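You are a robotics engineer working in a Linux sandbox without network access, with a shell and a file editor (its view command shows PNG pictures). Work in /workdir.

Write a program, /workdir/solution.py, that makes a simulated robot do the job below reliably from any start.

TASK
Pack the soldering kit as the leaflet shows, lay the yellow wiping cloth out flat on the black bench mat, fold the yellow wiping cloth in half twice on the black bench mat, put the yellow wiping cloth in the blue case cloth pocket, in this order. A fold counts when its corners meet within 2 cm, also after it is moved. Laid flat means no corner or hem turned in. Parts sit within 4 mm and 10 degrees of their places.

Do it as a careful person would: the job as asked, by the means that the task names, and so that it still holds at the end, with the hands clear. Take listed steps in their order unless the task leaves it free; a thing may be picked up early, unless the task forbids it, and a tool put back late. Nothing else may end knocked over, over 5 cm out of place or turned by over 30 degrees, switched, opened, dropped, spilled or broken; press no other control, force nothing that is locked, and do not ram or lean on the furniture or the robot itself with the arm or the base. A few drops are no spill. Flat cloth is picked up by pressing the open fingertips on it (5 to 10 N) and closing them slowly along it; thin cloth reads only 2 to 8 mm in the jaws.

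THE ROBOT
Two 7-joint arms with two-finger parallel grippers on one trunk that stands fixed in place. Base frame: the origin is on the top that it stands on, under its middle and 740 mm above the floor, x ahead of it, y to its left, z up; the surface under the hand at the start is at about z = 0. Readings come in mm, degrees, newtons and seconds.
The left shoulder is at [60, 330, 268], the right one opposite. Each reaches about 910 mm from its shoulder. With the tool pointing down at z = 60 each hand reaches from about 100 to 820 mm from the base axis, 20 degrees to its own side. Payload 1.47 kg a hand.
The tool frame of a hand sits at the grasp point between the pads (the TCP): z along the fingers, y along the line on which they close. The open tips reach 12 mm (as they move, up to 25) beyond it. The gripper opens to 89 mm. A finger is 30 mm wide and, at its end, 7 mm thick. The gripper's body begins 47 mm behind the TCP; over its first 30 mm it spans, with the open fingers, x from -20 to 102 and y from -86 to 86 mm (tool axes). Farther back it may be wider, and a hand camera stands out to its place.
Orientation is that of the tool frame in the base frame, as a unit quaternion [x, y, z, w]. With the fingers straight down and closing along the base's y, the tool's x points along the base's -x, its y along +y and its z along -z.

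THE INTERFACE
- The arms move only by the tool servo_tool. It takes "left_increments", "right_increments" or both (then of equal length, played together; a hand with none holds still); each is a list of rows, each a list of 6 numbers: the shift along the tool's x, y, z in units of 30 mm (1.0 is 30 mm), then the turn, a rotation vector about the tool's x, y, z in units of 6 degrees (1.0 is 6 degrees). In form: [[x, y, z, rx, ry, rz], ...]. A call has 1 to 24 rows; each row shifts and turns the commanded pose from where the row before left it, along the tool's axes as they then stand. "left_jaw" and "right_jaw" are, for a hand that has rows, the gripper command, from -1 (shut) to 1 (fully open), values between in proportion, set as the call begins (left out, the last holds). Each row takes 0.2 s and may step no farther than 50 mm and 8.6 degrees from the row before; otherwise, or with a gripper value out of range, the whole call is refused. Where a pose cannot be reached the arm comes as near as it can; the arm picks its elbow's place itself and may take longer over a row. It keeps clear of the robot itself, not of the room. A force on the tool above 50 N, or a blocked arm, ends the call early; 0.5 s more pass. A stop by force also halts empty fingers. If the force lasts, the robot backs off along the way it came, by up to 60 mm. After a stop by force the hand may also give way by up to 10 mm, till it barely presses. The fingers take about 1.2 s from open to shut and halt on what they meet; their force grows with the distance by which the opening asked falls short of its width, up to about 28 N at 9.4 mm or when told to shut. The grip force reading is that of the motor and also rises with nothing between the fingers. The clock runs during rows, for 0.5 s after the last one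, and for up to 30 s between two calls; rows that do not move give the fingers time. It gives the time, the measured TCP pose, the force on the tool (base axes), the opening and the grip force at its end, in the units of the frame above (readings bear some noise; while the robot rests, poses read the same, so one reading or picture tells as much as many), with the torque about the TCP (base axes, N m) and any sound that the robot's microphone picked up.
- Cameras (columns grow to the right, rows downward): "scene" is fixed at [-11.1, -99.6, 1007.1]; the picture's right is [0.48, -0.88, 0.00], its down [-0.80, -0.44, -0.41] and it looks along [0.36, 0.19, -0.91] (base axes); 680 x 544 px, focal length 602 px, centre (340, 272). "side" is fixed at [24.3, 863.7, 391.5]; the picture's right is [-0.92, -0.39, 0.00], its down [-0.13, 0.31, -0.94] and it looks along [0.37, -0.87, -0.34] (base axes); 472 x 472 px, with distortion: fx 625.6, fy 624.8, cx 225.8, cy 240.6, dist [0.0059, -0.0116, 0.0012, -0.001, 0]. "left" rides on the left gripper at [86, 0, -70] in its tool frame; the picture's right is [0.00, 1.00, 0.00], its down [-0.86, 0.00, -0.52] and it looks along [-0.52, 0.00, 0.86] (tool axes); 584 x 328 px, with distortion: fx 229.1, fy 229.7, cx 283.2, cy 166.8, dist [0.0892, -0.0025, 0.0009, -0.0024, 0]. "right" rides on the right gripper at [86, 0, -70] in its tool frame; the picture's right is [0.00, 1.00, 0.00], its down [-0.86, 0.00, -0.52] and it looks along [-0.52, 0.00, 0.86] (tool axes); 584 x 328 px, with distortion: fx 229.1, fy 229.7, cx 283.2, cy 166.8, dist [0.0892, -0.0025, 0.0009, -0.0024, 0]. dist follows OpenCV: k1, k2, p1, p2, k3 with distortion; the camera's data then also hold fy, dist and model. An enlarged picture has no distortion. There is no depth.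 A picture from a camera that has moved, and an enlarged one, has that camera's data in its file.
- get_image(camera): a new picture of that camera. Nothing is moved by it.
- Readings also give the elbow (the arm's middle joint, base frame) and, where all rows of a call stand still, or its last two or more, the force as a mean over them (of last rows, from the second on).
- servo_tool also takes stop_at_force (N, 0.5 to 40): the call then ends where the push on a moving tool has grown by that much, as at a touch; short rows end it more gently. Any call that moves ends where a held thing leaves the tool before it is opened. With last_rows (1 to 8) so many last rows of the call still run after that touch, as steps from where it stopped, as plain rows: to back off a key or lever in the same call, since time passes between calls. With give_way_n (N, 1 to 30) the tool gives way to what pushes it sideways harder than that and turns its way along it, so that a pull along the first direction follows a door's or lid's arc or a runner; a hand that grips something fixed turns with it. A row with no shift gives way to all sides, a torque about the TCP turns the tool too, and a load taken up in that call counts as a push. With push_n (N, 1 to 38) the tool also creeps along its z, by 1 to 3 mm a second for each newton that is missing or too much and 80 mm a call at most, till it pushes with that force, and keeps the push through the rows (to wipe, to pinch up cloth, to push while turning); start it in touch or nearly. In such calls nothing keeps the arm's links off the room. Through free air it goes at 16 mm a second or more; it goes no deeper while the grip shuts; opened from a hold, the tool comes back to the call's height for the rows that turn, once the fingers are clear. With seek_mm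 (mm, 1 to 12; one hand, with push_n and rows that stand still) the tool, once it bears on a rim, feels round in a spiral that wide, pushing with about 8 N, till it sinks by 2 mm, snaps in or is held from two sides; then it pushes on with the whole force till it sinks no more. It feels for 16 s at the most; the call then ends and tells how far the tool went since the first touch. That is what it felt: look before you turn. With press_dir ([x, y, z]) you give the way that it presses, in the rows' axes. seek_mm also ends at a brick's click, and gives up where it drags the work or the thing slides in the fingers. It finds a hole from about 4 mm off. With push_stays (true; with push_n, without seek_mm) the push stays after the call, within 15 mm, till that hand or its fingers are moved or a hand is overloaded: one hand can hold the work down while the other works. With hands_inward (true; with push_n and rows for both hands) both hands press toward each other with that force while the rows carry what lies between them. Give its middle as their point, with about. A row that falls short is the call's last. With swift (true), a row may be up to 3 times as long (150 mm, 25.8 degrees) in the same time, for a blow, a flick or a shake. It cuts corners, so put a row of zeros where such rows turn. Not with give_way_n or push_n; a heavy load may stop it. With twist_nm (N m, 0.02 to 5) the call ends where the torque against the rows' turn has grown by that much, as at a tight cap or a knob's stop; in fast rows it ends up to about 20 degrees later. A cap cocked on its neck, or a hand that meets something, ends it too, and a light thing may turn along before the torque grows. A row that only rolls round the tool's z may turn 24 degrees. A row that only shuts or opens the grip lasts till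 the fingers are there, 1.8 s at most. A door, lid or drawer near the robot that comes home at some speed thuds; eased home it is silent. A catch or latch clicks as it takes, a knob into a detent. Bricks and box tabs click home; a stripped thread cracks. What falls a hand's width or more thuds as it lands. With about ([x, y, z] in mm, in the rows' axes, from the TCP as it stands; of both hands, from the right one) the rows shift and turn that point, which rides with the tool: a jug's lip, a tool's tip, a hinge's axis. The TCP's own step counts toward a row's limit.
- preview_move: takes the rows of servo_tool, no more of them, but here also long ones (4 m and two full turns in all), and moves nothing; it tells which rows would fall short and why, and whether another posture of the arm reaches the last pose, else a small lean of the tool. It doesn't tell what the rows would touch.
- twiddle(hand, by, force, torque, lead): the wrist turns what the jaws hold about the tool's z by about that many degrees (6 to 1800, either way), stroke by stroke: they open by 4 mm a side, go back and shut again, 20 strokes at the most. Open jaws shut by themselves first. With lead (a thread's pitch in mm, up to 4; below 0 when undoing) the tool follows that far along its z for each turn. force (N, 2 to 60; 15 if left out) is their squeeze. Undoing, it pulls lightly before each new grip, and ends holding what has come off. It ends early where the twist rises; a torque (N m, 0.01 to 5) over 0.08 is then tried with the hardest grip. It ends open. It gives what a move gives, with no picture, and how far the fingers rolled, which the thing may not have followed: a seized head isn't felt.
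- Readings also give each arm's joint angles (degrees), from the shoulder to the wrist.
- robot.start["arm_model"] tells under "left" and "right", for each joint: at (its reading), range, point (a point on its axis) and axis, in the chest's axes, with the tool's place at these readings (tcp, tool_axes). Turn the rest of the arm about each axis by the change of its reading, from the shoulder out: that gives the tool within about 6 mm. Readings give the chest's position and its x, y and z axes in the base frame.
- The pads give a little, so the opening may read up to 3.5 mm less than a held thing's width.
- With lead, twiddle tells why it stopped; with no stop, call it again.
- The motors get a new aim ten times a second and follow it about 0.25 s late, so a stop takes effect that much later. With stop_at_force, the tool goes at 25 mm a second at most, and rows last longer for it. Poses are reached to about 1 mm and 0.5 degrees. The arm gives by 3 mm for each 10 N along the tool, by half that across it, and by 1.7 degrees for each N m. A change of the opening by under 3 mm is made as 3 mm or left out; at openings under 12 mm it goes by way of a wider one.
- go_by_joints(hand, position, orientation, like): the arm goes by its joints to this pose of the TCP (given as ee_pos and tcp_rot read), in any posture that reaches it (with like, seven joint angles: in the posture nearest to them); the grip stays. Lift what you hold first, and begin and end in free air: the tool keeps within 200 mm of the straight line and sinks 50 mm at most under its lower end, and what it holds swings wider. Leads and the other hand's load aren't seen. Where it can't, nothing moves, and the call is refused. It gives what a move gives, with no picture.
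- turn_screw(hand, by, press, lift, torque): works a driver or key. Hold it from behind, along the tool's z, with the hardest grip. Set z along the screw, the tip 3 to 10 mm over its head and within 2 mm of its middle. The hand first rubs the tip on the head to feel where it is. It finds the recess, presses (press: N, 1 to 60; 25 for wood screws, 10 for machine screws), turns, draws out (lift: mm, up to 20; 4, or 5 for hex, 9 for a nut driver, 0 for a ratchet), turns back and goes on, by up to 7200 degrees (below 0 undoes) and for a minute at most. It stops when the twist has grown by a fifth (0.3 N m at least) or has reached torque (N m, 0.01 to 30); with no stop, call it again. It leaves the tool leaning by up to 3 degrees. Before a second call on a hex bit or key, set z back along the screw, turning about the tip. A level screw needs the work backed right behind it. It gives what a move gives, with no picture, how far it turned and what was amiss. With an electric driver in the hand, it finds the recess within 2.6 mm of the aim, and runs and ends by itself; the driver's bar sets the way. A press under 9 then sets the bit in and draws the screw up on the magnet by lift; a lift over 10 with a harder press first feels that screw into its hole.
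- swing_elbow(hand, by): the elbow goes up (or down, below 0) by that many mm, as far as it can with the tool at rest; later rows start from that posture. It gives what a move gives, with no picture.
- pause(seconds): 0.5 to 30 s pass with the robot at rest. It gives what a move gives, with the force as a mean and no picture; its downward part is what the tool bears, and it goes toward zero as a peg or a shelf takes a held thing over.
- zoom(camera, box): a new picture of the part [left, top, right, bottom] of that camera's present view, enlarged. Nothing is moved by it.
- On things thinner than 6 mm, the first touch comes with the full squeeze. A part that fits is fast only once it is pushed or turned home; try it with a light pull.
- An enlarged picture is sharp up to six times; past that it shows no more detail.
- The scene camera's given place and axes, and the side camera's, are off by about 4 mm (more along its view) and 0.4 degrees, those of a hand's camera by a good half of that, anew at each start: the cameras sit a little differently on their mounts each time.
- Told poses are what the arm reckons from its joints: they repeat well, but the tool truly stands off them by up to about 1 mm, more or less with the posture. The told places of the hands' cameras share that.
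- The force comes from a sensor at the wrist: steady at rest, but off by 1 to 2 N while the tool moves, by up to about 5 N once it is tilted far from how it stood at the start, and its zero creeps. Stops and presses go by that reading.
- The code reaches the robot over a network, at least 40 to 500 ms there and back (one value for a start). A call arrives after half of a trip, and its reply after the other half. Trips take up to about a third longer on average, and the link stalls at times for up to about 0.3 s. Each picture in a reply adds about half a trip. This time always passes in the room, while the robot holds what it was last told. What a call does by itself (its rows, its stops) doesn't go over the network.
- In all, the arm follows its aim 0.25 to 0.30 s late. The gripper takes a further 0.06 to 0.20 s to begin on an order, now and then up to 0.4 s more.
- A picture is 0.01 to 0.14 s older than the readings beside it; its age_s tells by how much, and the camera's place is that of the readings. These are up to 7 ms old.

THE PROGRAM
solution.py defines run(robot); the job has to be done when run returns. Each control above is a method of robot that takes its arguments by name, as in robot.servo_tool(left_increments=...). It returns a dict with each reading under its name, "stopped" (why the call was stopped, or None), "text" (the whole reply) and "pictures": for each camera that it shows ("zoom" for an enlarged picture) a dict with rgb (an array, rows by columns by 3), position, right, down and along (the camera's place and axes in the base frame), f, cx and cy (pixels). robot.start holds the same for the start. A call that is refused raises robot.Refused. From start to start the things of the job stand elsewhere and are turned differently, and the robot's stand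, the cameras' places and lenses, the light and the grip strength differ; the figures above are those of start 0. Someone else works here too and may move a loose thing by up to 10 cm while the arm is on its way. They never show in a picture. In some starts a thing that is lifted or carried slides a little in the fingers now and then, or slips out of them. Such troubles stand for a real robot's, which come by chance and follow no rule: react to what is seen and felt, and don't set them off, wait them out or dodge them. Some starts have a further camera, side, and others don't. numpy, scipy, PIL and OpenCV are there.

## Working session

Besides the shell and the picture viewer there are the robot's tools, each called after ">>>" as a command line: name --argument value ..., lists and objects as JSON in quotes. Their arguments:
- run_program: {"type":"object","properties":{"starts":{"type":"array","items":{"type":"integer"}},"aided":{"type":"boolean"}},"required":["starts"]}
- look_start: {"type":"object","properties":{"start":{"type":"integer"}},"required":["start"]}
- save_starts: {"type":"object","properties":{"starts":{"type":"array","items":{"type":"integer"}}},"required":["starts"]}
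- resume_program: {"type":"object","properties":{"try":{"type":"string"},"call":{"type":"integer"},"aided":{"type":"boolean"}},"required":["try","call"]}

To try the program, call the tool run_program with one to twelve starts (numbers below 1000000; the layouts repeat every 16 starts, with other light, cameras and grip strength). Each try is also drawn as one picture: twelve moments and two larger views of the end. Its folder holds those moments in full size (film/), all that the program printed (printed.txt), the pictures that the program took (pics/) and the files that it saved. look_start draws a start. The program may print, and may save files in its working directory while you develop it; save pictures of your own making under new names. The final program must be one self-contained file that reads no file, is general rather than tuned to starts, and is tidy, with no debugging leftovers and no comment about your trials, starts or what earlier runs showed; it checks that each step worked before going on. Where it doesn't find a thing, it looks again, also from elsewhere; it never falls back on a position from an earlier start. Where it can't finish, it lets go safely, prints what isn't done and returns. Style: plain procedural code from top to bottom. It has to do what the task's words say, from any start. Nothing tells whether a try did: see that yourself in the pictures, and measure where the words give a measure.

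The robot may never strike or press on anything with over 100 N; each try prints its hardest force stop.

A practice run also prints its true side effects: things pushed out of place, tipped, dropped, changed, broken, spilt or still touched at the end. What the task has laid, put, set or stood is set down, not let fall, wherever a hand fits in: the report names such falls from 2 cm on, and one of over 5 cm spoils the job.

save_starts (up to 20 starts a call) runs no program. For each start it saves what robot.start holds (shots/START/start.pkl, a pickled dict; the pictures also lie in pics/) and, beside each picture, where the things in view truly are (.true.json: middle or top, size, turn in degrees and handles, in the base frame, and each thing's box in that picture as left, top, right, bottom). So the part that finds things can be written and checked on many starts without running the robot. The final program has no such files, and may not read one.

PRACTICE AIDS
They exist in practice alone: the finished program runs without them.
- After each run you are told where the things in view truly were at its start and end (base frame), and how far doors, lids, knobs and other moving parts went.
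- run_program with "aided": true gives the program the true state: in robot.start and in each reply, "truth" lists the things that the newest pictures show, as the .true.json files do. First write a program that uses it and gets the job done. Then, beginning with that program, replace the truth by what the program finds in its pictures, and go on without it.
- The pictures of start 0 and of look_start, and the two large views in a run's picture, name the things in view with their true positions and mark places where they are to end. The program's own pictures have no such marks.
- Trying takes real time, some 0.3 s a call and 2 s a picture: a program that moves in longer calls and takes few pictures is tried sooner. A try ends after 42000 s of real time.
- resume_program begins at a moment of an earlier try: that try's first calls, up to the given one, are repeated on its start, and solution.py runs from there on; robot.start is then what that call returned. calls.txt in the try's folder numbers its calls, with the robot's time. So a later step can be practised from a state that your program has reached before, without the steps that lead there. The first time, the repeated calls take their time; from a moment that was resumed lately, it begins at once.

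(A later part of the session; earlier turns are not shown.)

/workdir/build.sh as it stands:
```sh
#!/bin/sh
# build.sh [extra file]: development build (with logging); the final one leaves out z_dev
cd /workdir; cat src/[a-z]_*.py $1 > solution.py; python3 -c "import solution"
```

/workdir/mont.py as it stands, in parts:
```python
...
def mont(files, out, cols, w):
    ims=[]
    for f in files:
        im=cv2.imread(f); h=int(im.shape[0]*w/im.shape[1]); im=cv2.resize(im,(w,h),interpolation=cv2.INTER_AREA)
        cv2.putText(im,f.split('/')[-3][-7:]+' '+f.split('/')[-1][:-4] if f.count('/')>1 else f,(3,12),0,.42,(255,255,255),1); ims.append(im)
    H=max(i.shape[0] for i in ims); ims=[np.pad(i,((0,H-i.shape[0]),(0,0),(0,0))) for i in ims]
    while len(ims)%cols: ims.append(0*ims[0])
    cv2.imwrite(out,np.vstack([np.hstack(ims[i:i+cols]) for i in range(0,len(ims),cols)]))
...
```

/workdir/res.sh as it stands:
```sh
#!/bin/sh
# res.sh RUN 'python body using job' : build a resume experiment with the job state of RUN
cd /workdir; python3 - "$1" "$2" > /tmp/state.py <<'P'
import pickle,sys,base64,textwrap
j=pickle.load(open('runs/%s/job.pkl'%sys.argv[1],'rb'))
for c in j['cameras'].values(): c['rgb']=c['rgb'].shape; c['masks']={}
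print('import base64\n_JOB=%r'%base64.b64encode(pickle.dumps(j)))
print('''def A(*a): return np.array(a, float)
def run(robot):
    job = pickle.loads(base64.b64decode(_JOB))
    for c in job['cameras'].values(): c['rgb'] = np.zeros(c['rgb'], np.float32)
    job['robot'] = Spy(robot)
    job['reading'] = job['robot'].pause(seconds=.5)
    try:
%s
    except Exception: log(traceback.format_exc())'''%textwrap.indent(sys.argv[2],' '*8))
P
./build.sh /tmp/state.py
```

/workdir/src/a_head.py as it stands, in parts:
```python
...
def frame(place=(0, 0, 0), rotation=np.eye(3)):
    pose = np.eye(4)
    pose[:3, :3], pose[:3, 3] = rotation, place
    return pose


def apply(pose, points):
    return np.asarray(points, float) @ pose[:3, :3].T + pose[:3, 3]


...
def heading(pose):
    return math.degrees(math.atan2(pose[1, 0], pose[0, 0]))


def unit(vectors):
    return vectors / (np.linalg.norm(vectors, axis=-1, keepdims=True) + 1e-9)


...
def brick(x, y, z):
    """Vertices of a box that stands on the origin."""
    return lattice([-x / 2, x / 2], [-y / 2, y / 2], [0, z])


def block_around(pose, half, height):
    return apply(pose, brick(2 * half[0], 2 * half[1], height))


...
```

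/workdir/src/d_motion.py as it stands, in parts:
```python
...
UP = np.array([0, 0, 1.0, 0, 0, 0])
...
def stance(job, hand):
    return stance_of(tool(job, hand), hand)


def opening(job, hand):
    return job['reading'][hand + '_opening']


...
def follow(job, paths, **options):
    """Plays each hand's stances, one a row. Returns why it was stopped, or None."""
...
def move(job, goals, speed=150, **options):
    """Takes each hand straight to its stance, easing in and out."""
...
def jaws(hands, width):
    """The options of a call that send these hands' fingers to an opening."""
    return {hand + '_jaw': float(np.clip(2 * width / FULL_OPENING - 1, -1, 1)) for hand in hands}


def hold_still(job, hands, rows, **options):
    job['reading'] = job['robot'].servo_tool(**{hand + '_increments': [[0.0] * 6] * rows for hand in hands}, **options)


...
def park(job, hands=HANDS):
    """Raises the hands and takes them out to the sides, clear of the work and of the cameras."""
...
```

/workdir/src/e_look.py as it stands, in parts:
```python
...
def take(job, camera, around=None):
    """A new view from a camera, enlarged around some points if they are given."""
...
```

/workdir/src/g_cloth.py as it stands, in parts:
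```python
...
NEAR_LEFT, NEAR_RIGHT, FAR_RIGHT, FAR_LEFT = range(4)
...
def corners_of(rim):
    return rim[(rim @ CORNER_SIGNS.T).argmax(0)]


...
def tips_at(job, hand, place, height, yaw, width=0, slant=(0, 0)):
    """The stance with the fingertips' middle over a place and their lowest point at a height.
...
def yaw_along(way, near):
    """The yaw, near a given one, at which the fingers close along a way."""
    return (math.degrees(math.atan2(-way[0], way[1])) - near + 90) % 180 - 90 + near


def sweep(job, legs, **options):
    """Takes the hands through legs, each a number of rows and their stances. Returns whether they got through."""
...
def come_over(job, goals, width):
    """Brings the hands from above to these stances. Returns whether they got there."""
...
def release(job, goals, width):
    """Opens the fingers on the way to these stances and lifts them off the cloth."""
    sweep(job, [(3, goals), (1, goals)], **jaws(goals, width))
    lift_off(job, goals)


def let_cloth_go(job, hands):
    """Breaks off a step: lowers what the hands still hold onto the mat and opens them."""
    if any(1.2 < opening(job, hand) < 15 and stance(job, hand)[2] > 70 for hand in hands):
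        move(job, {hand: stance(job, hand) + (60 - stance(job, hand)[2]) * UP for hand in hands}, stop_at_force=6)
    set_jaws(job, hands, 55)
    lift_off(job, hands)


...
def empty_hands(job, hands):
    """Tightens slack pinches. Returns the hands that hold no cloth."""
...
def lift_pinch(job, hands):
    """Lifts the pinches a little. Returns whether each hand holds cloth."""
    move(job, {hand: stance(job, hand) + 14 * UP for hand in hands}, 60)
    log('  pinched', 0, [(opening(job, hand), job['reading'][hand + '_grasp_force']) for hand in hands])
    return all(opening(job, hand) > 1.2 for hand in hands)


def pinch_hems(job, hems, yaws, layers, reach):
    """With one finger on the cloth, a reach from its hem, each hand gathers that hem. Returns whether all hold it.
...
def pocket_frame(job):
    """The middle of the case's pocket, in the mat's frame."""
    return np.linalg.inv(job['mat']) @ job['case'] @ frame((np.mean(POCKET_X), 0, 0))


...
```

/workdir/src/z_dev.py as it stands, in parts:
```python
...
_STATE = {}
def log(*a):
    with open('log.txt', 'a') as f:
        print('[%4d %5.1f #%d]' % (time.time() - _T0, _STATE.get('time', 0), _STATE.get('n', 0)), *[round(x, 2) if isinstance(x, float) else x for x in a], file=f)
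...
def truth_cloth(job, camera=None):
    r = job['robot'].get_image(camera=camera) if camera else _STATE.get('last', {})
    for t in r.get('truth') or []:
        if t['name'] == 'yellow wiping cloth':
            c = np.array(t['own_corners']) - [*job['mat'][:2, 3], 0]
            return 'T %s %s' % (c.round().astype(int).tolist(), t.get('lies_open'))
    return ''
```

```bash
cd /workdir && cp -r src bak/src_042 && sed -i 's#./build.sh /tmp/state.py#cat /tmp/x.py >> /tmp/state.py; ./build.sh /tmp/state.py#' res.sh && cat > /tmp/x.py <<'E'

def snap_(job, what):
    r = stance(job, 'left')
    take(job, 'scene', apply(frame((r[0], r[1], 0)), brick(420, 420, max(r[2], 60))))
    log(what, truth_cloth(job))

def finish(job):
    park(job)
    take(job, 'scene', block_around(job['case'] @ frame((86, 0, 0)), (120, 130), 40))
    log('END', truth_cloth(job))

def corner_stow(job, rim, reach, hang=185, end=(-32, 66), angle=39):
    corner = corners_of(rim)[NEAR_LEFT]
    inward = np.array([math.sin(math.radians(angle)), -math.cos(math.radians(angle))])
    pocket = pocket_frame(job)
    end = np.array(end, float)
    def at(place, height, opened=0):
        return {'left': tips_at(job, 'left', apply(pocket, (*place, 0))[:2], height, 180 + angle + heading(pocket), opened)}
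    start = apply(np.linalg.inv(pocket), np.r_[corner + reach * inward, 0])[:2]
    if not pinch_hems(job, {'left': (corner, inward)}, {'left': 210}, 4, reach):
        return let_cloth_go(job, ['left'])
    log('lifted', truth_cloth(job, 'left'))
    far = end + (hang - 8) * inward
    sweep(job, [(4, at(start + 40 * inward, 90)), (7, at(start + 130 * inward, hang + 55)), (2, at(start + 130 * inward, hang + 60))])
    snap_(job, 'hanging')
    sweep(job, [(10, at(far, hang + 60)), (3, at(far, hang + 20)), (2, at(far, hang + 15))])
    log('over', truth_cloth(job, 'left'))
    sweep(job, [(2, at(far - 12 * inward, hang - 3)), (10, at(end + 45 * inward, 50)), (5, at(end, 24))])
    log('in', truth_cloth(job, 'left'))
    release(job, at(end - 10 * inward, 24, 44), 44)
E
./res.sh 038_start107 'survey_mat(job)
rim = look_at_cloth(job)
corner_stow(job, rim, 38)
finish(job)'; sed -n 324,328p runs/038_start107/calls.txt | cut -c1-150
```

```text
324 526.0 s servo_tool
325 526.2 s get_image
326 526.5 s zoom
327 527.8 s servo_tool
328 532.9 s servo_tool
```

>>> resume_program --try "038_start107" --call 324 --aided true

```text
start 107: the program ran to its end; ended at 595 s after 35 calls; force stops 0; side effects: none; picture: runs/043_start107/film.png
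truly, at the start (base frame, mm): orange gas can middle [417.0, -236.0, 55.0], turned -126.0 degrees; heat gel bottle middle [177.0, -150.0, 40.0], turned 168.0 degrees; red fitting brush middle [275.0, -120.0, 13.0], turned -89.0 degrees; blue fitting brush middle [278.0, -178.0, 13.0], turned -83.0 degrees; small flux tin middle [385.0, -162.0, 18.0], turned 90.0 degrees; green solder reel middle [430.0, -90.0, 23.0], turned 159.0 degrees; red tape spool middle [346.0, -257.0, 14.0], turned 71.0 degrees; brown abrasive block middle [208.0, -238.0, 15.0], turned 170.0 degrees; small olive box middle [268.0, -49.0, 16.0], turned -135.0 degrees; yellow wiping cloth middle [309.0, -421.0, 6.0], its own corners [[175.0, -348.0, 3.0], [168.0, -527.0, 1.0], [441.0, -554.0, 1.0], [446.0, -319.0, 4.0]], 64% lying open; black bench mat top [323.0, -200.0, 2.0], turned 90.0 degrees; blue case cloth pocket top [431.0, 130.0, 4.0], turned 90.0 degrees; soldering kit leaflet middle [595.0, -210.0, 133.0], turned -90.0 degrees; blue pipe tail middle [311.0, -586.0, 49.0], turned 90.0 degrees; red pipe tail middle [259.0, -586.0, 49.0], turned 90.0 degrees; yellow pipe tail middle [363.0, -586.0, 49.0], turned 90.0 degrees
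truly, at the end (base frame, mm): orange gas can middle [314.0, 204.0, 57.0], turned -127.0 degrees; heat gel bottle middle [314.0, 144.0, 42.0], turned 169.0 degrees; red fitting brush middle [315.0, 92.0, 64.0], turned 177.0 degrees; blue fitting brush middle [316.0, 48.0, 64.0], turned 178.0 degrees; small flux tin middle [253.0, 201.0, 20.0], turned 90.0 degrees; green solder reel middle [254.0, 126.0, 25.0], turned 159.0 degrees; red tape spool middle [251.0, 57.0, 16.0], turned 74.0 degrees; brown abrasive block middle [195.0, 177.0, 17.0], turned 91.0 degrees; small olive box middle [197.0, 75.0, 18.0], turned -90.0 degrees; yellow wiping cloth middle [436.0, 112.0, 18.0], its own corners [[384.0, 214.0, 10.0], [382.0, 213.0, 5.0], [373.0, 211.0, 15.0], [373.0, 1.0, 34.0]], 30% lying open; black bench mat top [323.0, -200.0, 2.0], turned 90.0 degrees; blue case cloth pocket top [431.0, 130.0, 4.0], turned 90.0 degrees; pressure reducer leaflet middle [468.0, 605.0, 133.0], turned -90.0 degrees; blue pipe tail middle [311.0, -586.0, 49.0], turned 90.0 degrees; yellow pipe tail middle [363.0, -586.0, 49.0], turned 90.0 degrees; red pipe tail middle [259.0, -586.0, 49.0], turned 90.0 degrees
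```

```bash
cd /workdir; cut -c1-200 runs/043_start107/log.txt; ls runs/043_start107/pics | tr '\n' ' '; cat mont.py
```

```text
[2308 533.0 #2]   OFF None [ 281.5 -254.6  366.2    0.6   -0.2    0.1] [ 280.2 -270.7  369.2    0.     0.     0. ]
[2374 551.1 #12] mat [ 322.3 -200.7] [ 322.9 -200.3] 0.26 0.71 1.0
[2379 551.1 #14] cloth [[-35, 162], [-42, -10], [100, -5], [102, 153]] 0.258 T [[-35, 160, 5], [-37, 162, 6], [-37, 147, 9], [-27, 159, 4]] 0.26
[2446 566.8 #20]   pressed [(8.7, [0.25, 0.23, 0.0])]
[2469 568.2 #21]   shut 0 [(3.1, 22.6)]
[2494 569.3 #22]   pinched 0 [(3.1, 23.5)]
[2499 569.3 #23] lifted T [[-12, 138, 19], [-14, 136, 22], [-19, 133, 33], [-23, 157, 10]] 0.26
[2556 572.9 #25] hanging T [[72, 34, 248], [70, 33, 250], [66, 28, 262], [29, 109, 4]] 0.14
[2614 576.9 #27] over T [[190, 260, 203], [188, 259, 205], [184, 254, 217], [57, 212, 33]] 0.17
[2679 581.3 #29] in T [[77, 397, 27], [75, 396, 29], [71, 391, 41], [50, 202, 31]] 0.29
[2723 594.5 #35] END T [[61, 414, 10], [59, 413, 5], [50, 411, 15], [50, 201, 34]] 0.3
371_zoom.json 371_zoom.png 374_zoom.json 374_zoom.png 377_zoom.json 377_zoom.png 381_zoom.json 381_zoom.png 382_scene.json 382_scene.png 383_zoom.json 383_zoom.png 392_left.json 392_left.png 394_zoom.json 394_zoom.png 396_left.json 396_left.png 399_left.json 399_left.png 405_zoom.json 405_zoom.png import sys, glob, cv2, numpy as np
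def mont(files, out, cols, w):
    ims=[]
    for f in files:
        im=cv2.imread(f); h=int(im.shape[0]*w/im.shape[1]); im=cv2.resize(im,(w,h),interpolation=cv2.INTER_AREA)
        cv2.putText(im,f.split('/')[-3][-7:]+' '+f.split('/')[-1][:-4] if f.count('/')>1 else f,(3,12),0,.42,(255,255,255),1); ims.append(im)
    H=max(i.shape[0] for i in ims); ims=[np.pad(i,((0,H-i.shape[0]),(0,0),(0,0))) for i in ims]
    while len(ims)%cols: ims.append(0*ims[0])
    cv2.imwrite(out,np.vstack([np.hstack(ims[i:i+cols]) for i in range(0,len(ims),cols)]))
if __name__=='__main__':
    mont(sys.argv[4:],sys.argv[1],int(sys.argv[2]),int(sys.argv[3]))
```

```bash
cd /workdir && P=runs/043_start107/pics; python3 mont.py v/m.png 3 440 $P/383_zoom.png $P/392_left.png $P/394_zoom.png $P/396_left.png $P/399_left.png $P/405_zoom.png
```

```text
(no output)
```

View /workdir/v/m.png

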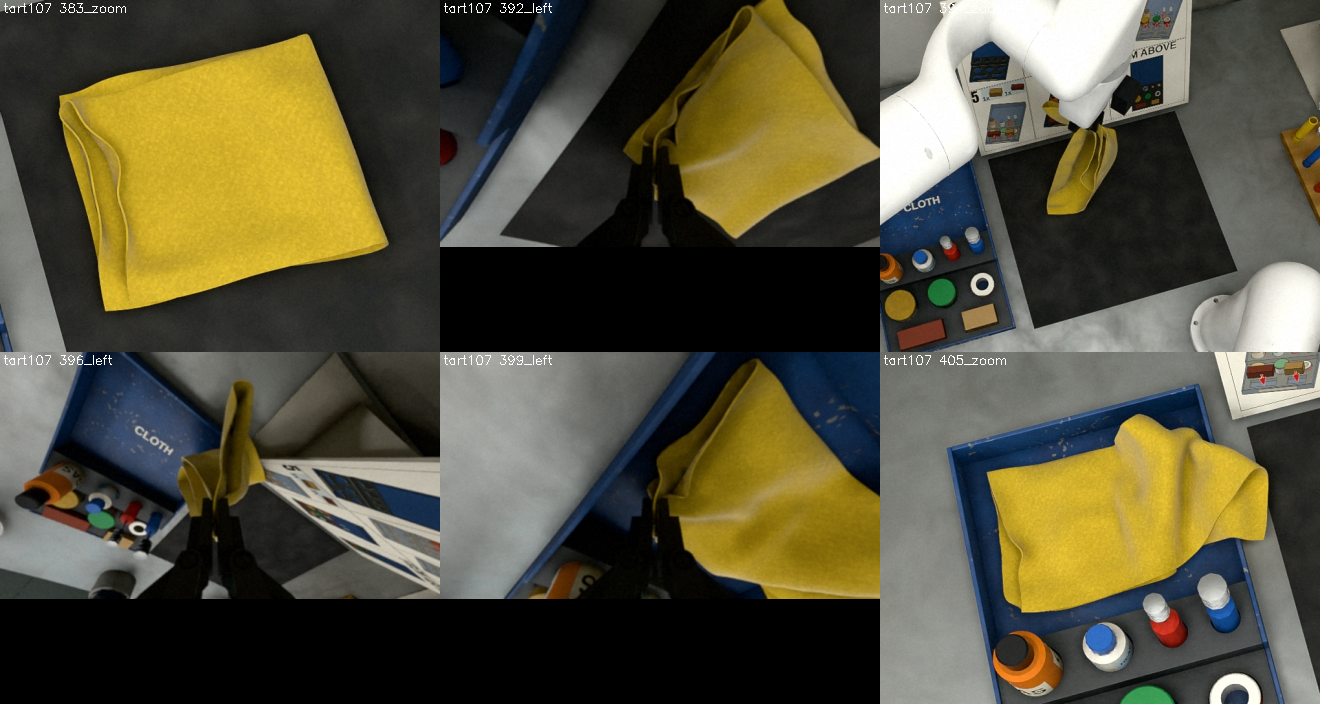

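```bash
cd /workdir && cat >> /tmp/x.py <<'E'

def wrench(job, hand):
    return np.r_[job['reading'][hand + '_force'], job['reading'][hand + '_ft_torque']]

def pinch_stack(job, place, inward, yaw, reach, h=4, step=6, push=8, probe=(), lead=.5, outside=8, last=12):
    hand = 'left'
    def at(width, slant):
        return tips_at(job, hand, place + (reach - max(width, 6) / 2) * inward, 7, yaw_along(inward, yaw), width, -slant * inward)
    def slant_for(width):
        return math.degrees(math.atan(h / (width + 7)))
    def go(width, slant, rows=1):
        goal = at(width, slant)
        goal[2] = stance(job, hand)[2]
        return follow(job, {hand: [goal] * rows}, push_n=push, **jaws([hand], width))
    def tell(*what):
        w = wrench(job, hand) - zero
        arm = 1000 * np.array([-w[4], w[3]]) @ inward / max(w[2], 1)
        log('   ', *what, 'F', w[2], 'along', w[:2] @ inward, 'arm', arm, 'z', stance(job, hand)[2], 'o', opening(job, hand))
    width = reach + outside
    come_over(job, {hand: at(width, slant_for(width))}, width)
    hold_still(job, [hand], 2)
    zero = wrench(job, hand)
    hold_still(job, [hand], 5, push_n=push)
    tell('pressed', slant_for(width))
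    for slant in probe:
        go(width, slant, 4)
        tell('slant', slant)
    for each in np.arange(width - step, last - 1, -step):
        stopped = go(each, slant_for(each - lead * step))
        tell(each, slant_for(each - lead * step), stopped)
    stopped = go(0, slant_for(8), 3)
    tell('shut', stopped)
    return not empty_hands(job, [hand]) and lift_pinch(job, [hand])

def lift_test(job):
    move(job, {'left': stance(job, 'left') + 35 * UP}, 80)
    log('lifted', truth_cloth(job, 'left'))
def V2(*a): return np.array(a, float)
E
./res.sh 038_start107 'job["mat"][:2, 3] = 322.9, -200.3
park(job, ["left"])
pinch_stack(job, V2(-15, 161), V2(0, -1), 180, 46, probe=(2.5, 3.3, 4, 5, 6, 4.2))
lift_test(job)'
```

```text
(no output)
```

>>> resume_program --try "038_start107" --call 324 --aided true

```text
start 107: the program ran to its end; ended at 565 s after 25 calls; force stops 0; side effects: sk cloth is still touched; picture: runs/044_start107/film.png
truly, at the start (base frame, mm): orange gas can middle [417.0, -236.0, 55.0], turned -126.0 degrees; heat gel bottle middle [177.0, -150.0, 40.0], turned 168.0 degrees; red fitting brush middle [275.0, -120.0, 13.0], turned -89.0 degrees; blue fitting brush middle [278.0, -178.0, 13.0], turned -83.0 degrees; small flux tin middle [385.0, -162.0, 18.0], turned 90.0 degrees; green solder reel middle [430.0, -90.0, 23.0], turned 159.0 degrees; red tape spool middle [346.0, -257.0, 14.0], turned 71.0 degrees; brown abrasive block middle [208.0, -238.0, 15.0], turned 170.0 degrees; small olive box middle [268.0, -49.0, 16.0], turned -135.0 degrees; yellow wiping cloth middle [309.0, -421.0, 6.0], its own corners [[175.0, -348.0, 3.0], [168.0, -527.0, 1.0], [441.0, -554.0, 1.0], [446.0, -319.0, 4.0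]], 64% lying open; black bench mat top [323.0, -200.0, 2.0], turned 90.0 degrees; blue case cloth pocket top [431.0, 130.0, 4.0], turned 90.0 degrees; soldering kit leaflet middle [595.0, -210.0, 133.0], turned -90.0 degrees; blue pipe tail middle [311.0, -586.0, 49.0], turned 90.0 degrees; red pipe tail middle [259.0, -586.0, 49.0], turned 90.0 degrees; yellow pipe tail middle [363.0, -586.0, 49.0], turned 90.0 degrees
truly, at the end (base frame, mm): orange gas can middle [314.0, 204.0, 57.0], turned -127.0 degrees; heat gel bottle middle [314.0, 144.0, 42.0], turned 169.0 degrees; red fitting brush middle [315.0, 92.0, 64.0], turned 177.0 degrees; blue fitting brush middle [316.0, 48.0, 64.0], turned 178.0 degrees; small flux tin middle [253.0, 201.0, 20.0], turned 90.0 degrees; green solder reel middle [254.0, 126.0, 25.0], turned 159.0 degrees; red tape spool middle [251.0, 57.0, 16.0], turned 74.0 degrees; brown abrasive block middle [195.0, 177.0, 17.0], turned 91.0 degrees; small olive box middle [197.0, 75.0, 18.0], turned -90.0 degrees; yellow wiping cloth middle [348.0, -122.0, 25.0], its own corners [[286.0, -79.0, 56.0], [294.0, -78.0, 61.0], [285.0, -76.0, 80.0], [295.0, -81.0, 51.0]], 22% lying open; black bench mat top [323.0, -200.0, 2.0], turned 90.0 degrees; blue soldering case middle [345.0, 130.0, 19.0], turned -90.0 degrees; soldering kit leaflet middle [595.0, -210.0, 133.0], turned -90.0 degrees; blue pipe tail middle [311.0, -586.0, 49.0], turned 90.0 degrees; yellow pipe tail middle [363.0, -586.0, 49.0], turned 90.0 degrees; red pipe tail middle [259.0, -586.0, 49.0], turned 90.0 degrees
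```

```bash
cd /workdir; cut -c1-200 runs/044_start107/log.txt
```

```text
[  72 540.9 #8]     pressed 3.75 F 8.4 along -2.3 arm -11.9 z 26.4 o 54.8
[  87 542.4 #9]     slant 2.5 F 7.4 along 0.6 arm 28.38 z 26.0 o 54.8
[ 101 544.0 #10]     slant 3.3 F 8.2 along 0.9 arm 37.8 z 26.2 o 54.8
[ 119 545.5 #11]     slant 4 F 7.9 along 2.0 arm 20.25 z 26.5 o 54.4
[ 139 547.0 #12]     slant 5 F 7.0 along 0.7 arm -10.0 z 26.4 o 54.8
[ 161 548.6 #13]     slant 6 F 7.6 along -1.0 arm -26.32 z 26.4 o 54.8
[ 183 550.1 #14]     slant 4.2 F 8.1 along -2.1 arm -18.52 z 26.4 o 54.4
[ 202 551.6 #15]     48 4.4 None F 10.7 along -5.3 arm -14.95 z 26.9 o 50.4
[ 224 553.1 #16]     42 4.97 None F 9.7 along -5.4 arm -25.77 z 28.1 o 43.7
[ 247 554.6 #17]     36 5.71 None F 9.1 along -5.4 arm -21.98 z 28.5 o 36.8
[ 262 555.5 #18]     30 6.71 None F 9.2 along -4.6 arm -27.17 z 29.3 o 30.9
[ 289 557.0 #19]     24 8.13 None F 8.2 along -2.5 arm -12.2 z 29.3 o 22.9
[ 316 558.6 #20]     18 10.3 None F 6.6 along -1.5 arm -6.06 z 29.3 o 18.1
[ 340 560.0 #21]     12 14.04 None F 10.2 along -6.0 arm -19.61 z 29.2 o 13.2
[ 369 561.9 #22]     shut None F 5.3 along -2.9 arm 1.89 z 29.1 o 7.6
[ 369 561.9 #22]   shut 0 [(7.6, 20.4)]
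[ 391 563.1 #23]   pinched 0 [(6.7, 19.4)]
[ 421 564.8 #25] lifted T [[-37, 121, 56], [-29, 122, 61], [-38, 124, 80], [-28, 119, 51]] 0.22
```

```bash
cd /workdir && python3 - <<'E'
s=open('/tmp/x.py').read()
s=s.replace("if not pinch_hems(job, {'left': (corner, inward)}, {'left': 210}, 4, reach):","if not pinch_stack(job, corner, inward, 210, reach, **k):")
s=s.replace("def corner_stow(job, rim, reach, hang=185, end=(-32, 66), angle=39):\n    corner = corners_of(rim)[NEAR_LEFT]","def corner_stow(job, corner, reach, hang=178, end=(-28, 60), angle=39, **k):")
open('/tmp/x.py','w').write(s)
E
./res.sh 038_start107 'job["mat"][:2, 3] = 322.9, -200.3
park(job, ["left"])
corner_stow(job, V2(-35, 162), 46, h=4.4)
finish(job)'
```

```text
(no output)
```

>>> resume_program --try "038_start107" --call 324 --aided true

```text
start 107: the program ran to its end; ended at 583 s after 32 calls; force stops 0; side effects: none; picture: runs/045_start107/film.png
truly, at the start (base frame, mm): orange gas can middle [417.0, -236.0, 55.0], turned -126.0 degrees; heat gel bottle middle [177.0, -150.0, 40.0], turned 168.0 degrees; red fitting brush middle [275.0, -120.0, 13.0], turned -89.0 degrees; blue fitting brush middle [278.0, -178.0, 13.0], turned -83.0 degrees; small flux tin middle [385.0, -162.0, 18.0], turned 90.0 degrees; green solder reel middle [430.0, -90.0, 23.0], turned 159.0 degrees; red tape spool middle [346.0, -257.0, 14.0], turned 71.0 degrees; brown abrasive block middle [208.0, -238.0, 15.0], turned 170.0 degrees; small olive box middle [268.0, -49.0, 16.0], turned -135.0 degrees; yellow wiping cloth middle [309.0, -421.0, 6.0], its own corners [[175.0, -348.0, 3.0], [168.0, -527.0, 1.0], [441.0, -554.0, 1.0], [446.0, -319.0, 4.0]], 64% lying open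; black bench mat top [323.0, -200.0, 2.0], turned 90.0 degrees; blue case cloth pocket top [431.0, 130.0, 4.0], turned 90.0 degrees; soldering kit leaflet middle [595.0, -210.0, 133.0], turned -90.0 degrees; blue pipe tail middle [311.0, -586.0, 49.0], turned 90.0 degrees; red pipe tail middle [259.0, -586.0, 49.0], turned 90.0 degrees; yellow pipe tail middle [363.0, -586.0, 49.0], turned 90.0 degrees
truly, at the end (base frame, mm): orange gas can middle [314.0, 204.0, 57.0], turned -127.0 degrees; heat gel bottle middle [314.0, 144.0, 42.0], turned 169.0 degrees; red fitting brush middle [315.0, 92.0, 64.0], turned 177.0 degrees; blue fitting brush middle [316.0, 48.0, 64.0], turned 178.0 degrees; small flux tin middle [253.0, 201.0, 20.0], turned 90.0 degrees; green solder reel middle [254.0, 126.0, 25.0], turned 159.0 degrees; red tape spool middle [251.0, 57.0, 16.0], turned 74.0 degrees; brown abrasive block middle [195.0, 177.0, 17.0], turned 91.0 degrees; small olive box middle [197.0, 75.0, 18.0], turned -90.0 degrees; yellow wiping cloth middle [435.0, 146.0, 8.0], its own corners [[371.0, 226.0, 5.0], [374.0, 224.0, 9.0], [364.0, 208.0, 12.0], [391.0, 210.0, 5.0]], 27% lying open; black bench mat top [323.0, -200.0, 2.0], turned 90.0 degrees; blue case cloth pocket top [431.0, 130.0, 4.0], turned 90.0 degrees; pressure reducer leaflet middle [468.0, 605.0, 133.0], turned -90.0 degrees; blue pipe tail middle [311.0, -586.0, 49.0], turned 90.0 degrees; yellow pipe tail middle [363.0, -586.0, 49.0], turned 90.0 degrees; red pipe tail middle [259.0, -586.0, 49.0], turned 90.0 degrees
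```

```bash
cd /workdir && cat > show.sh <<'E'
#!/bin/sh
# show.sh [n]: log and last n pictures of the newest run
cd /workdir; R=$(ls -d runs/*_start* | tail -1); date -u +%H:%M; echo $R; cut -c13-200 $R/log.txt | grep -v "${SKIP:-zzz}"
python3 mont.py v/m.png ${2:-3} ${W:-400} $(ls $R/pics/*.png | tail -${1:-6})
E
chmod +x show.sh; ./show.sh 5
```

```text
03:57
runs/045_start107
#8]     pressed 4.13 F 8.0 along -2.61 arm -20.45 z 26.8 o 54.8
#9]     48 4.84 None F 12.5 along -6.57 arm -29.11 z 27.5 o 49.6
#10]     42 5.46 None F 10.9 along -6.53 arm -35.11 z 28.7 o 43.3
#11]     36 6.28 None F 7.6 along -3.32 arm -27.76 z 29.6 o 35.9
#12]     30 7.37 None F 8.8 along -4.72 arm -21.83 z 29.5 o 30.0
#13]     24 8.93 None F 8.7 along -4.02 arm -18.51 z 29.9 o 24.4
#14]     18 11.31 None F 8.4 along -4.17 arm -16.35 z 30.2 o 18.5
#15]     12 15.38 None F 7.0 along -3.02 arm -20.36 z 30.0 o 12.4
#16]     shut None F 3.9 along 0.17 arm 3.32 z 30.1 o 6.3
#18]   shut 1 [(5.2, 15.8)]
#19]   pinched 0 [(4.8, 15.2)]
#20] lifted T [[-8, 133, 24], [-10, 130, 20], [-28, 127, 44], [-4, 134, 17]] 0.24
#22] hanging T [[76, 26, 244], [73, 24, 240], [61, 15, 266], [79, 29, 237]] 0.1
#24] over T [[189, 259, 198], [186, 257, 194], [173, 248, 220], [192, 262, 191]] 0.1
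#26] in T [[81, 392, 30], [78, 390, 26], [65, 381, 52], [84, 395, 24]] 0.24
#32] END T [[48, 426, 5], [51, 424, 9], [41, 408, 12], [68, 410, 5]] 0.27
```

View /workdir/v/m.png

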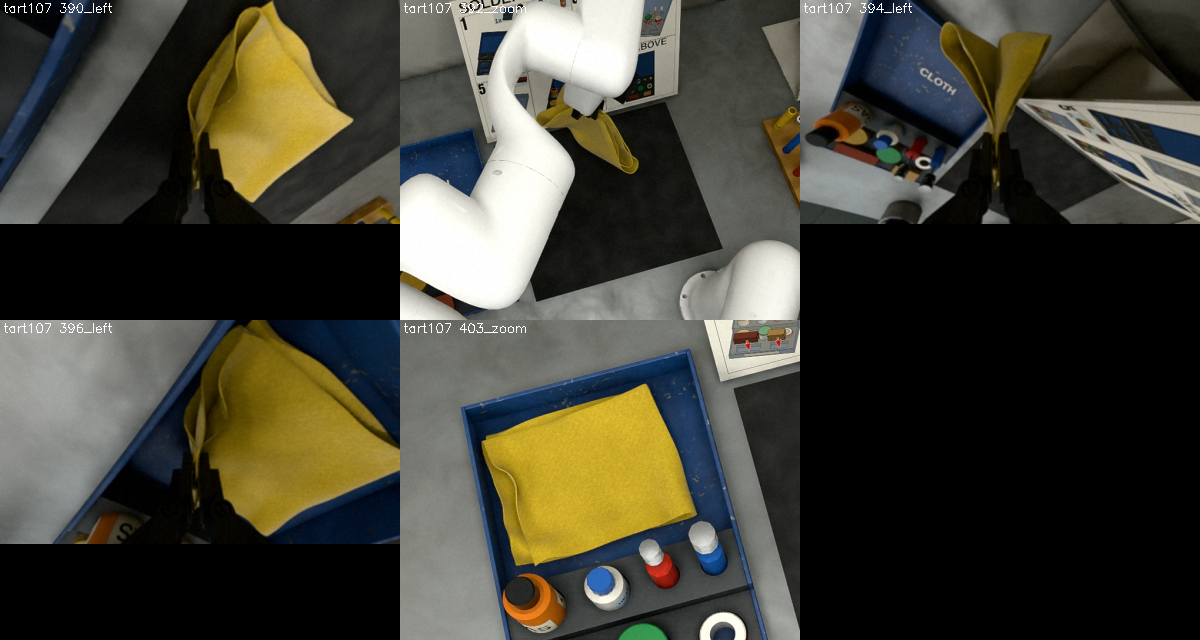

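```bash
cd /workdir && cat >> /tmp/x.py <<'E'

def edge_stow(job, corner, side, inset, reach, drop=24, lean=0, ahead=10, wide=44, **k):
    """side 0: left edge (closing along y), 1: near edge (closing along x)."""
    inward, along = (V2(0, -1), V2(1, 0)) if side == 0 else (V2(1, 0), V2(0, -1))
    yaw0 = 180 if side == 0 else 270
    pocket = pocket_frame(job)
    held = inset * along + (reach - 3) * inward
    way = unit(V2(68, -84) - held * [1, 1]) * .5 + unit(V2(137, -167) - held) * .5
    way = unit(way)
    hang = (V2(137, -167) - held) @ way
    twist = math.degrees(math.atan2(way[0], -way[1])) + 180 - yaw0
    log('way', way, hang, twist)
    def at(place, height, share, opened=0, lean=0):
        return {'left': tips_at(job, 'left', apply(pocket, (*place, 0))[:2], height, yaw0 + share * twist + heading(pocket), opened, lean * inward)}
    start, end = apply(np.linalg.inv(pocket), np.r_[corner + held, 0])[:2], V2(-60, 82) + held
    if not pinch_stack(job, corner + inset * along, inward, yaw0, reach, **k):
        return let_cloth_go(job, ['left'])
    log('lifted', truth_cloth(job, 'left'))
    far = end + (hang - 8) * way
    sweep(job, [(4, at(start + 30 * way, 90, .3)), (7, at(start + 100 * way, hang + 60, 1)), (9, at(far, hang + 60, 1)), (2, at(far, hang + 20, 1))])
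    sweep(job, [(2, at(far - 12 * way, hang - 3, 1)), (10, at(end + 45 * way, 50, .4)), (5, at(end, drop, 0, 0, lean))])
    log('in', truth_cloth(job, 'left'))
    release(job, at(end - ahead * inward, drop, 0, wide, lean), wide)

def finish(job):
    move(job, {'left': stance(job, 'left') + V2(-20, 0, 0, 0, 0, 0)})
    log('END', truth_cloth(job, 'left'))
    c = np.array([t['own_corners'] for t in _STATE['last']['truth'] if t['name'] == 'yellow wiping cloth'][0])
    log('REL', (c - c[1]).astype(int).tolist(), np.linalg.norm(c[:, None] - c, axis=2).max())
E
cat > go.sh <<'E'
#!/bin/sh
cd /workdir; ./res.sh 038_start107 "job['mat'][:2, 3] = 322.9, -200.3
park(job, ['left'])
$1
finish(job)"
E
chmod +x go.sh; ./go.sh 'edge_stow(job, V2(-35, 162), 0, 24, 44, h=4.4, step=8)'
```

```text
(no output)
```

>>> resume_program --try "038_start107" --call 324 --aided true

```text
start 107: the program ran to its end; ended at 566 s after 23 calls; force stops 0; side effects: none; picture: runs/046_start107/film.png
truly, at the start (base frame, mm): orange gas can middle [417.0, -236.0, 55.0], turned -126.0 degrees; heat gel bottle middle [177.0, -150.0, 40.0], turned 168.0 degrees; red fitting brush middle [275.0, -120.0, 13.0], turned -89.0 degrees; blue fitting brush middle [278.0, -178.0, 13.0], turned -83.0 degrees; small flux tin middle [385.0, -162.0, 18.0], turned 90.0 degrees; green solder reel middle [430.0, -90.0, 23.0], turned 159.0 degrees; red tape spool middle [346.0, -257.0, 14.0], turned 71.0 degrees; brown abrasive block middle [208.0, -238.0, 15.0], turned 170.0 degrees; small olive box middle [268.0, -49.0, 16.0], turned -135.0 degrees; yellow wiping cloth middle [309.0, -421.0, 6.0], its own corners [[175.0, -348.0, 3.0], [168.0, -527.0, 1.0], [441.0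, -554.0, 1.0], [446.0, -319.0, 4.0]], 64% lying open; black bench mat top [323.0, -200.0, 2.0], turned 90.0 degrees; blue case cloth pocket top [431.0, 130.0, 4.0], turned 90.0 degrees; soldering kit leaflet middle [595.0, -210.0, 133.0], turned -90.0 degrees; blue pipe tail middle [311.0, -586.0, 49.0], turned 90.0 degrees; red pipe tail middle [259.0, -586.0, 49.0], turned 90.0 degrees; yellow pipe tail middle [363.0, -586.0, 49.0], turned 90.0 degrees
truly, at the end (base frame, mm): orange gas can middle [314.0, 204.0, 57.0], turned -127.0 degrees; heat gel bottle middle [314.0, 144.0, 42.0], turned 169.0 degrees; red fitting brush middle [315.0, 92.0, 64.0], turned 177.0 degrees; blue fitting brush middle [316.0, 48.0, 64.0], turned 178.0 degrees; small flux tin middle [253.0, 201.0, 20.0], turned 90.0 degrees; green solder reel middle [254.0, 126.0, 25.0], turned 159.0 degrees; red tape spool middle [251.0, 57.0, 16.0], turned 74.0 degrees; brown abrasive block middle [195.0, 177.0, 17.0], turned 91.0 degrees; small olive box middle [197.0, 75.0, 18.0], turned -90.0 degrees; yellow wiping cloth middle [436.0, 136.0, 12.0], its own corners [[370.0, 214.0, 6.0], [380.0, 218.0, 10.0], [361.0, 200.0, 12.0], [379.0, 216.0, 5.0]], 26% lying open; black bench mat top [323.0, -200.0, 2.0], turned 90.0 degrees; blue case cloth pocket top [431.0, 130.0, 4.0], turned 90.0 degrees; blue soldering case middle [345.0, 130.0, 19.0], turned -90.0 degrees; blue pipe tail middle [311.0, -586.0, 49.0], turned 90.0 degrees; yellow pipe tail middle [363.0, -586.0, 49.0], turned 90.0 degrees; red pipe tail middle [259.0, -586.0, 49.0], turned 90.0 degrees
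```

```bash
cd /workdir && ./show.sh 3
```

```text
04:08
runs/046_start107
#1] way [ 0.7 -0.7] 169.16 43.77
#8]     pressed 4.27 F 8.3 along -1.9 arm -13.25 z 26.7 o 52.5
#9]     44 5.35 None F 11.6 along -6.8 arm -23.28 z 27.6 o 45.1
#10]     36 6.44 None F 11.3 along -9.2 arm -40.71 z 28.9 o 38.4
#11]     28 8.08 None F 7.8 along -4.9 arm -28.21 z 29.8 o 26.9
#12]     20 10.83 None F 6.1 along -1.2 arm -8.2 z 29.5 o 19.9
#13]     12 16.35 None F 9.1 along -5.2 arm -12.09 z 29.4 o 11.5
#14]     shut None F 2.8 along -1.5 arm 7.14 z 28.7 o 7.6
#14]   shut 0 [(7.6, 20.9)]
#15]   pinched 0 [(7.6, 20.1)]
#16] lifted T [[-36, 125, 19], [-30, 126, 24], [-41, 127, 43], [-27, 122, 15]] 0.23
#19] in T [[48, 374, 26], [55, 373, 33], [43, 368, 49], [57, 372, 21]] 0.22
#23] END T [[47, 414, 6], [57, 418, 10], [38, 400, 12], [56, 416, 5]] 0.26
#23] REL [[-10, -4, -4], [0, 0, 0], [-19, -18, 2], [-1, -2, -5]] 26.25
```

View /workdir/v/m.png

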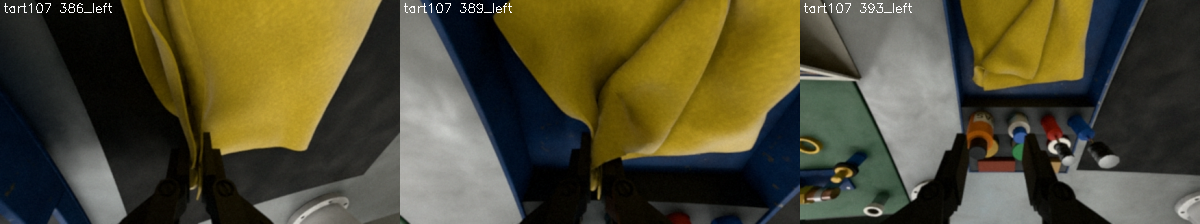

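```bash
cd /workdir && python3 -c "
import cv2,numpy as np
a=cv2.imread('runs/045_start107/pics/403_zoom.png'); print(a.shape); h,w=a.shape[:2]
b=a[int(.5*h):int(.85*h),int(.17*w):int(.52*w)]
g=cv2.resize(b,None,fx=2.6,fy=2.6,interpolation=cv2.INTER_CUBIC)
c=cv2.imread('runs/045_start107/pics/390_left.png'); c=cv2.resize(c[120:328,200:420],None,fx=2.4,fy=2.4,interpolation=cv2.INTER_CUBIC)
H=max(g.shape[0],c.shape[0]); cv2.imwrite('v/m.png',np.hstack([np.pad(i,((0,H-i.shape[0]),(0,0),(0,0))) for i in (g,c)]))"; ls runs/045_start107/film runs/045_start107 | tr '\n' ' '
```

```text
(544, 680, 3)
runs/045_start107: calls.txt film film.png log.txt pics printed.txt solution.py spy.txt truth.txt  runs/045_start107/film: 00_522s.png 01_522s.png 02_551s.png 03_551s.png 04_551s.png 05_551s.png 06_580s.png 07_580s.png 08_580s.png 09_580s.png 10_583s.png 11_583s.png 
```

View /workdir/v/m.png

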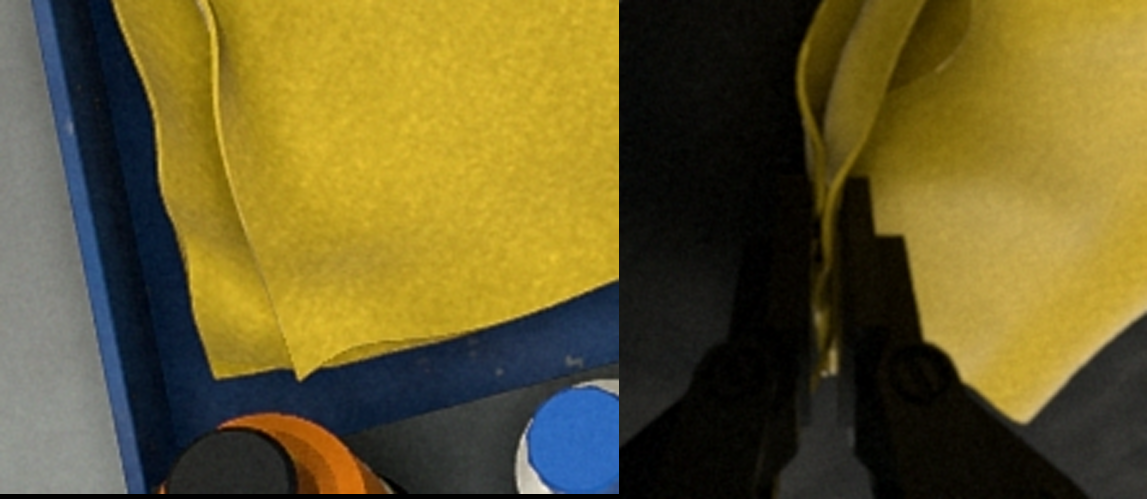

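```bash
cd /workdir && cat >> /tmp/x.py <<'E'

def low_stow(job, corner, inset, reach, drop=24, lean=0, ahead=8, wide=44, high=75, **k):
    inward = V2(0, -1)
    pocket = pocket_frame(job)
    held = V2(inset, 3 - reach)
    def at(x, y, height, opened=0, lean=0, yaw=0):
        return {'left': tips_at(job, 'left', apply(pocket, (x, y, 0))[:2], height, 180 + yaw + heading(pocket), opened, lean * inward)}
    (x, y), (ex, ey) = apply(np.linalg.inv(pocket), np.r_[corner + held, 0])[:2], V2(-62, 84) + held
    if not pinch_stack(job, corner + V2(inset, 0), inward, 180, reach, **k):
        return let_cloth_go(job, ['left'])
    log('lifted', truth_cloth(job, 'left'))
    off = 68 - inset
    sweep(job, [(3, at(x + 5, y, high - 15)), (7, at(ex + 10 + off, -175, high + 10)), (6, at(ex + 10 + off * 1.5, -100, high + 10))])
    log('wall', truth_cloth(job, 'left'))
    sweep(job, [(8, at(ex + off * .3, ey - 15, high + 5)), (2, at(ex, ey + 5, high - 10)), (5, at(ex, ey, drop, 0, lean))])
    log('in', truth_cloth(job, 'left'))
    release(job, at(ex, ey + ahead, drop, wide, lean), wide)
E
./go.sh 'low_stow(job, V2(-35, 162), 62, 44, h=4.4, step=8)'
```

```text
(no output)
```

>>> resume_program --try "038_start107" --call 324 --aided true

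```text
start 107: the program ran to its end; ended at 563 s after 24 calls; force stops 0; side effects: none; picture: runs/047_start107/film.png
truly, at the start (base frame, mm): orange gas can middle [417.0, -236.0, 55.0], turned -126.0 degrees; heat gel bottle middle [177.0, -150.0, 40.0], turned 168.0 degrees; red fitting brush middle [275.0, -120.0, 13.0], turned -89.0 degrees; blue fitting brush middle [278.0, -178.0, 13.0], turned -83.0 degrees; small flux tin middle [385.0, -162.0, 18.0], turned 90.0 degrees; green solder reel middle [430.0, -90.0, 23.0], turned 159.0 degrees; red tape spool middle [346.0, -257.0, 14.0], turned 71.0 degrees; brown abrasive block middle [208.0, -238.0, 15.0], turned 170.0 degrees; small olive box middle [268.0, -49.0, 16.0], turned -135.0 degrees; yellow wiping cloth middle [309.0, -421.0, 6.0], its own corners [[175.0, -348.0, 3.0], [168.0, -527.0, 1.0], [441.0, -554.0, 1.0], [446.0, -319.0, 4.0]], 64% lying open; black bench mat top [323.0, -200.0, 2.0], turned 90.0 degrees; blue case cloth pocket top [431.0, 130.0, 4.0], turned 90.0 degrees; soldering kit leaflet middle [595.0, -210.0, 133.0], turned -90.0 degrees; blue pipe tail middle [311.0, -586.0, 49.0], turned 90.0 degrees; red pipe tail middle [259.0, -586.0, 49.0], turned 90.0 degrees; yellow pipe tail middle [363.0, -586.0, 49.0], turned 90.0 degrees
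truly, at the end (base frame, mm): orange gas can middle [314.0, 204.0, 57.0], turned -127.0 degrees; heat gel bottle middle [314.0, 144.0, 42.0], turned 169.0 degrees; red fitting brush middle [315.0, 92.0, 64.0], turned 177.0 degrees; blue fitting brush middle [316.0, 48.0, 64.0], turned 178.0 degrees; small flux tin middle [253.0, 201.0, 20.0], turned 90.0 degrees; green solder reel middle [254.0, 126.0, 25.0], turned 159.0 degrees; red tape spool middle [251.0, 57.0, 16.0], turned 74.0 degrees; brown abrasive block middle [195.0, 177.0, 17.0], turned 91.0 degrees; small olive box middle [197.0, 75.0, 18.0], turned -90.0 degrees; yellow wiping cloth middle [433.0, 159.0, 12.0], its own corners [[365.0, 235.0, 5.0], [373.0, 235.0, 8.0], [360.0, 221.0, 11.0], [373.0, 235.0, 5.0]], 26% lying open; black bench mat top [323.0, -200.0, 2.0], turned 90.0 degrees; blue case cloth pocket top [431.0, 130.0, 4.0], turned 90.0 degrees; blue soldering case middle [345.0, 130.0, 19.0], turned -90.0 degrees; blue pipe tail middle [311.0, -586.0, 49.0], turned 90.0 degrees; yellow pipe tail middle [363.0, -586.0, 49.0], turned 90.0 degrees; red pipe tail middle [259.0, -586.0, 49.0], turned 90.0 degrees
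```

```bash
cd /workdir && SKIP=' arm ' W=480 ./show.sh 4 2
```

```text
04:17
runs/047_start107
#14]   shut 0 [(9.2, 23.1)]
#15]   pinched 0 [(8.0, 20.9)]
#16] lifted T [[-31, 140, 31], [-22, 142, 52], [-35, 135, 44], [-20, 141, 26]] 0.23
#18] wall T [[71, 247, 103], [81, 220, 128], [64, 218, 117], [80, 248, 99]] 0.17
#20] in T [[50, 388, 43], [61, 381, 67], [51, 340, 58], [60, 390, 37]] 0.18
#24] END T [[42, 435, 5], [50, 435, 8], [37, 421, 11], [50, 435, 5]] 0.26
#24] REL [[-8, 0, -3], [0, 0, 0], [-13, -14, 3], [0, 0, -3]] 20.02
```

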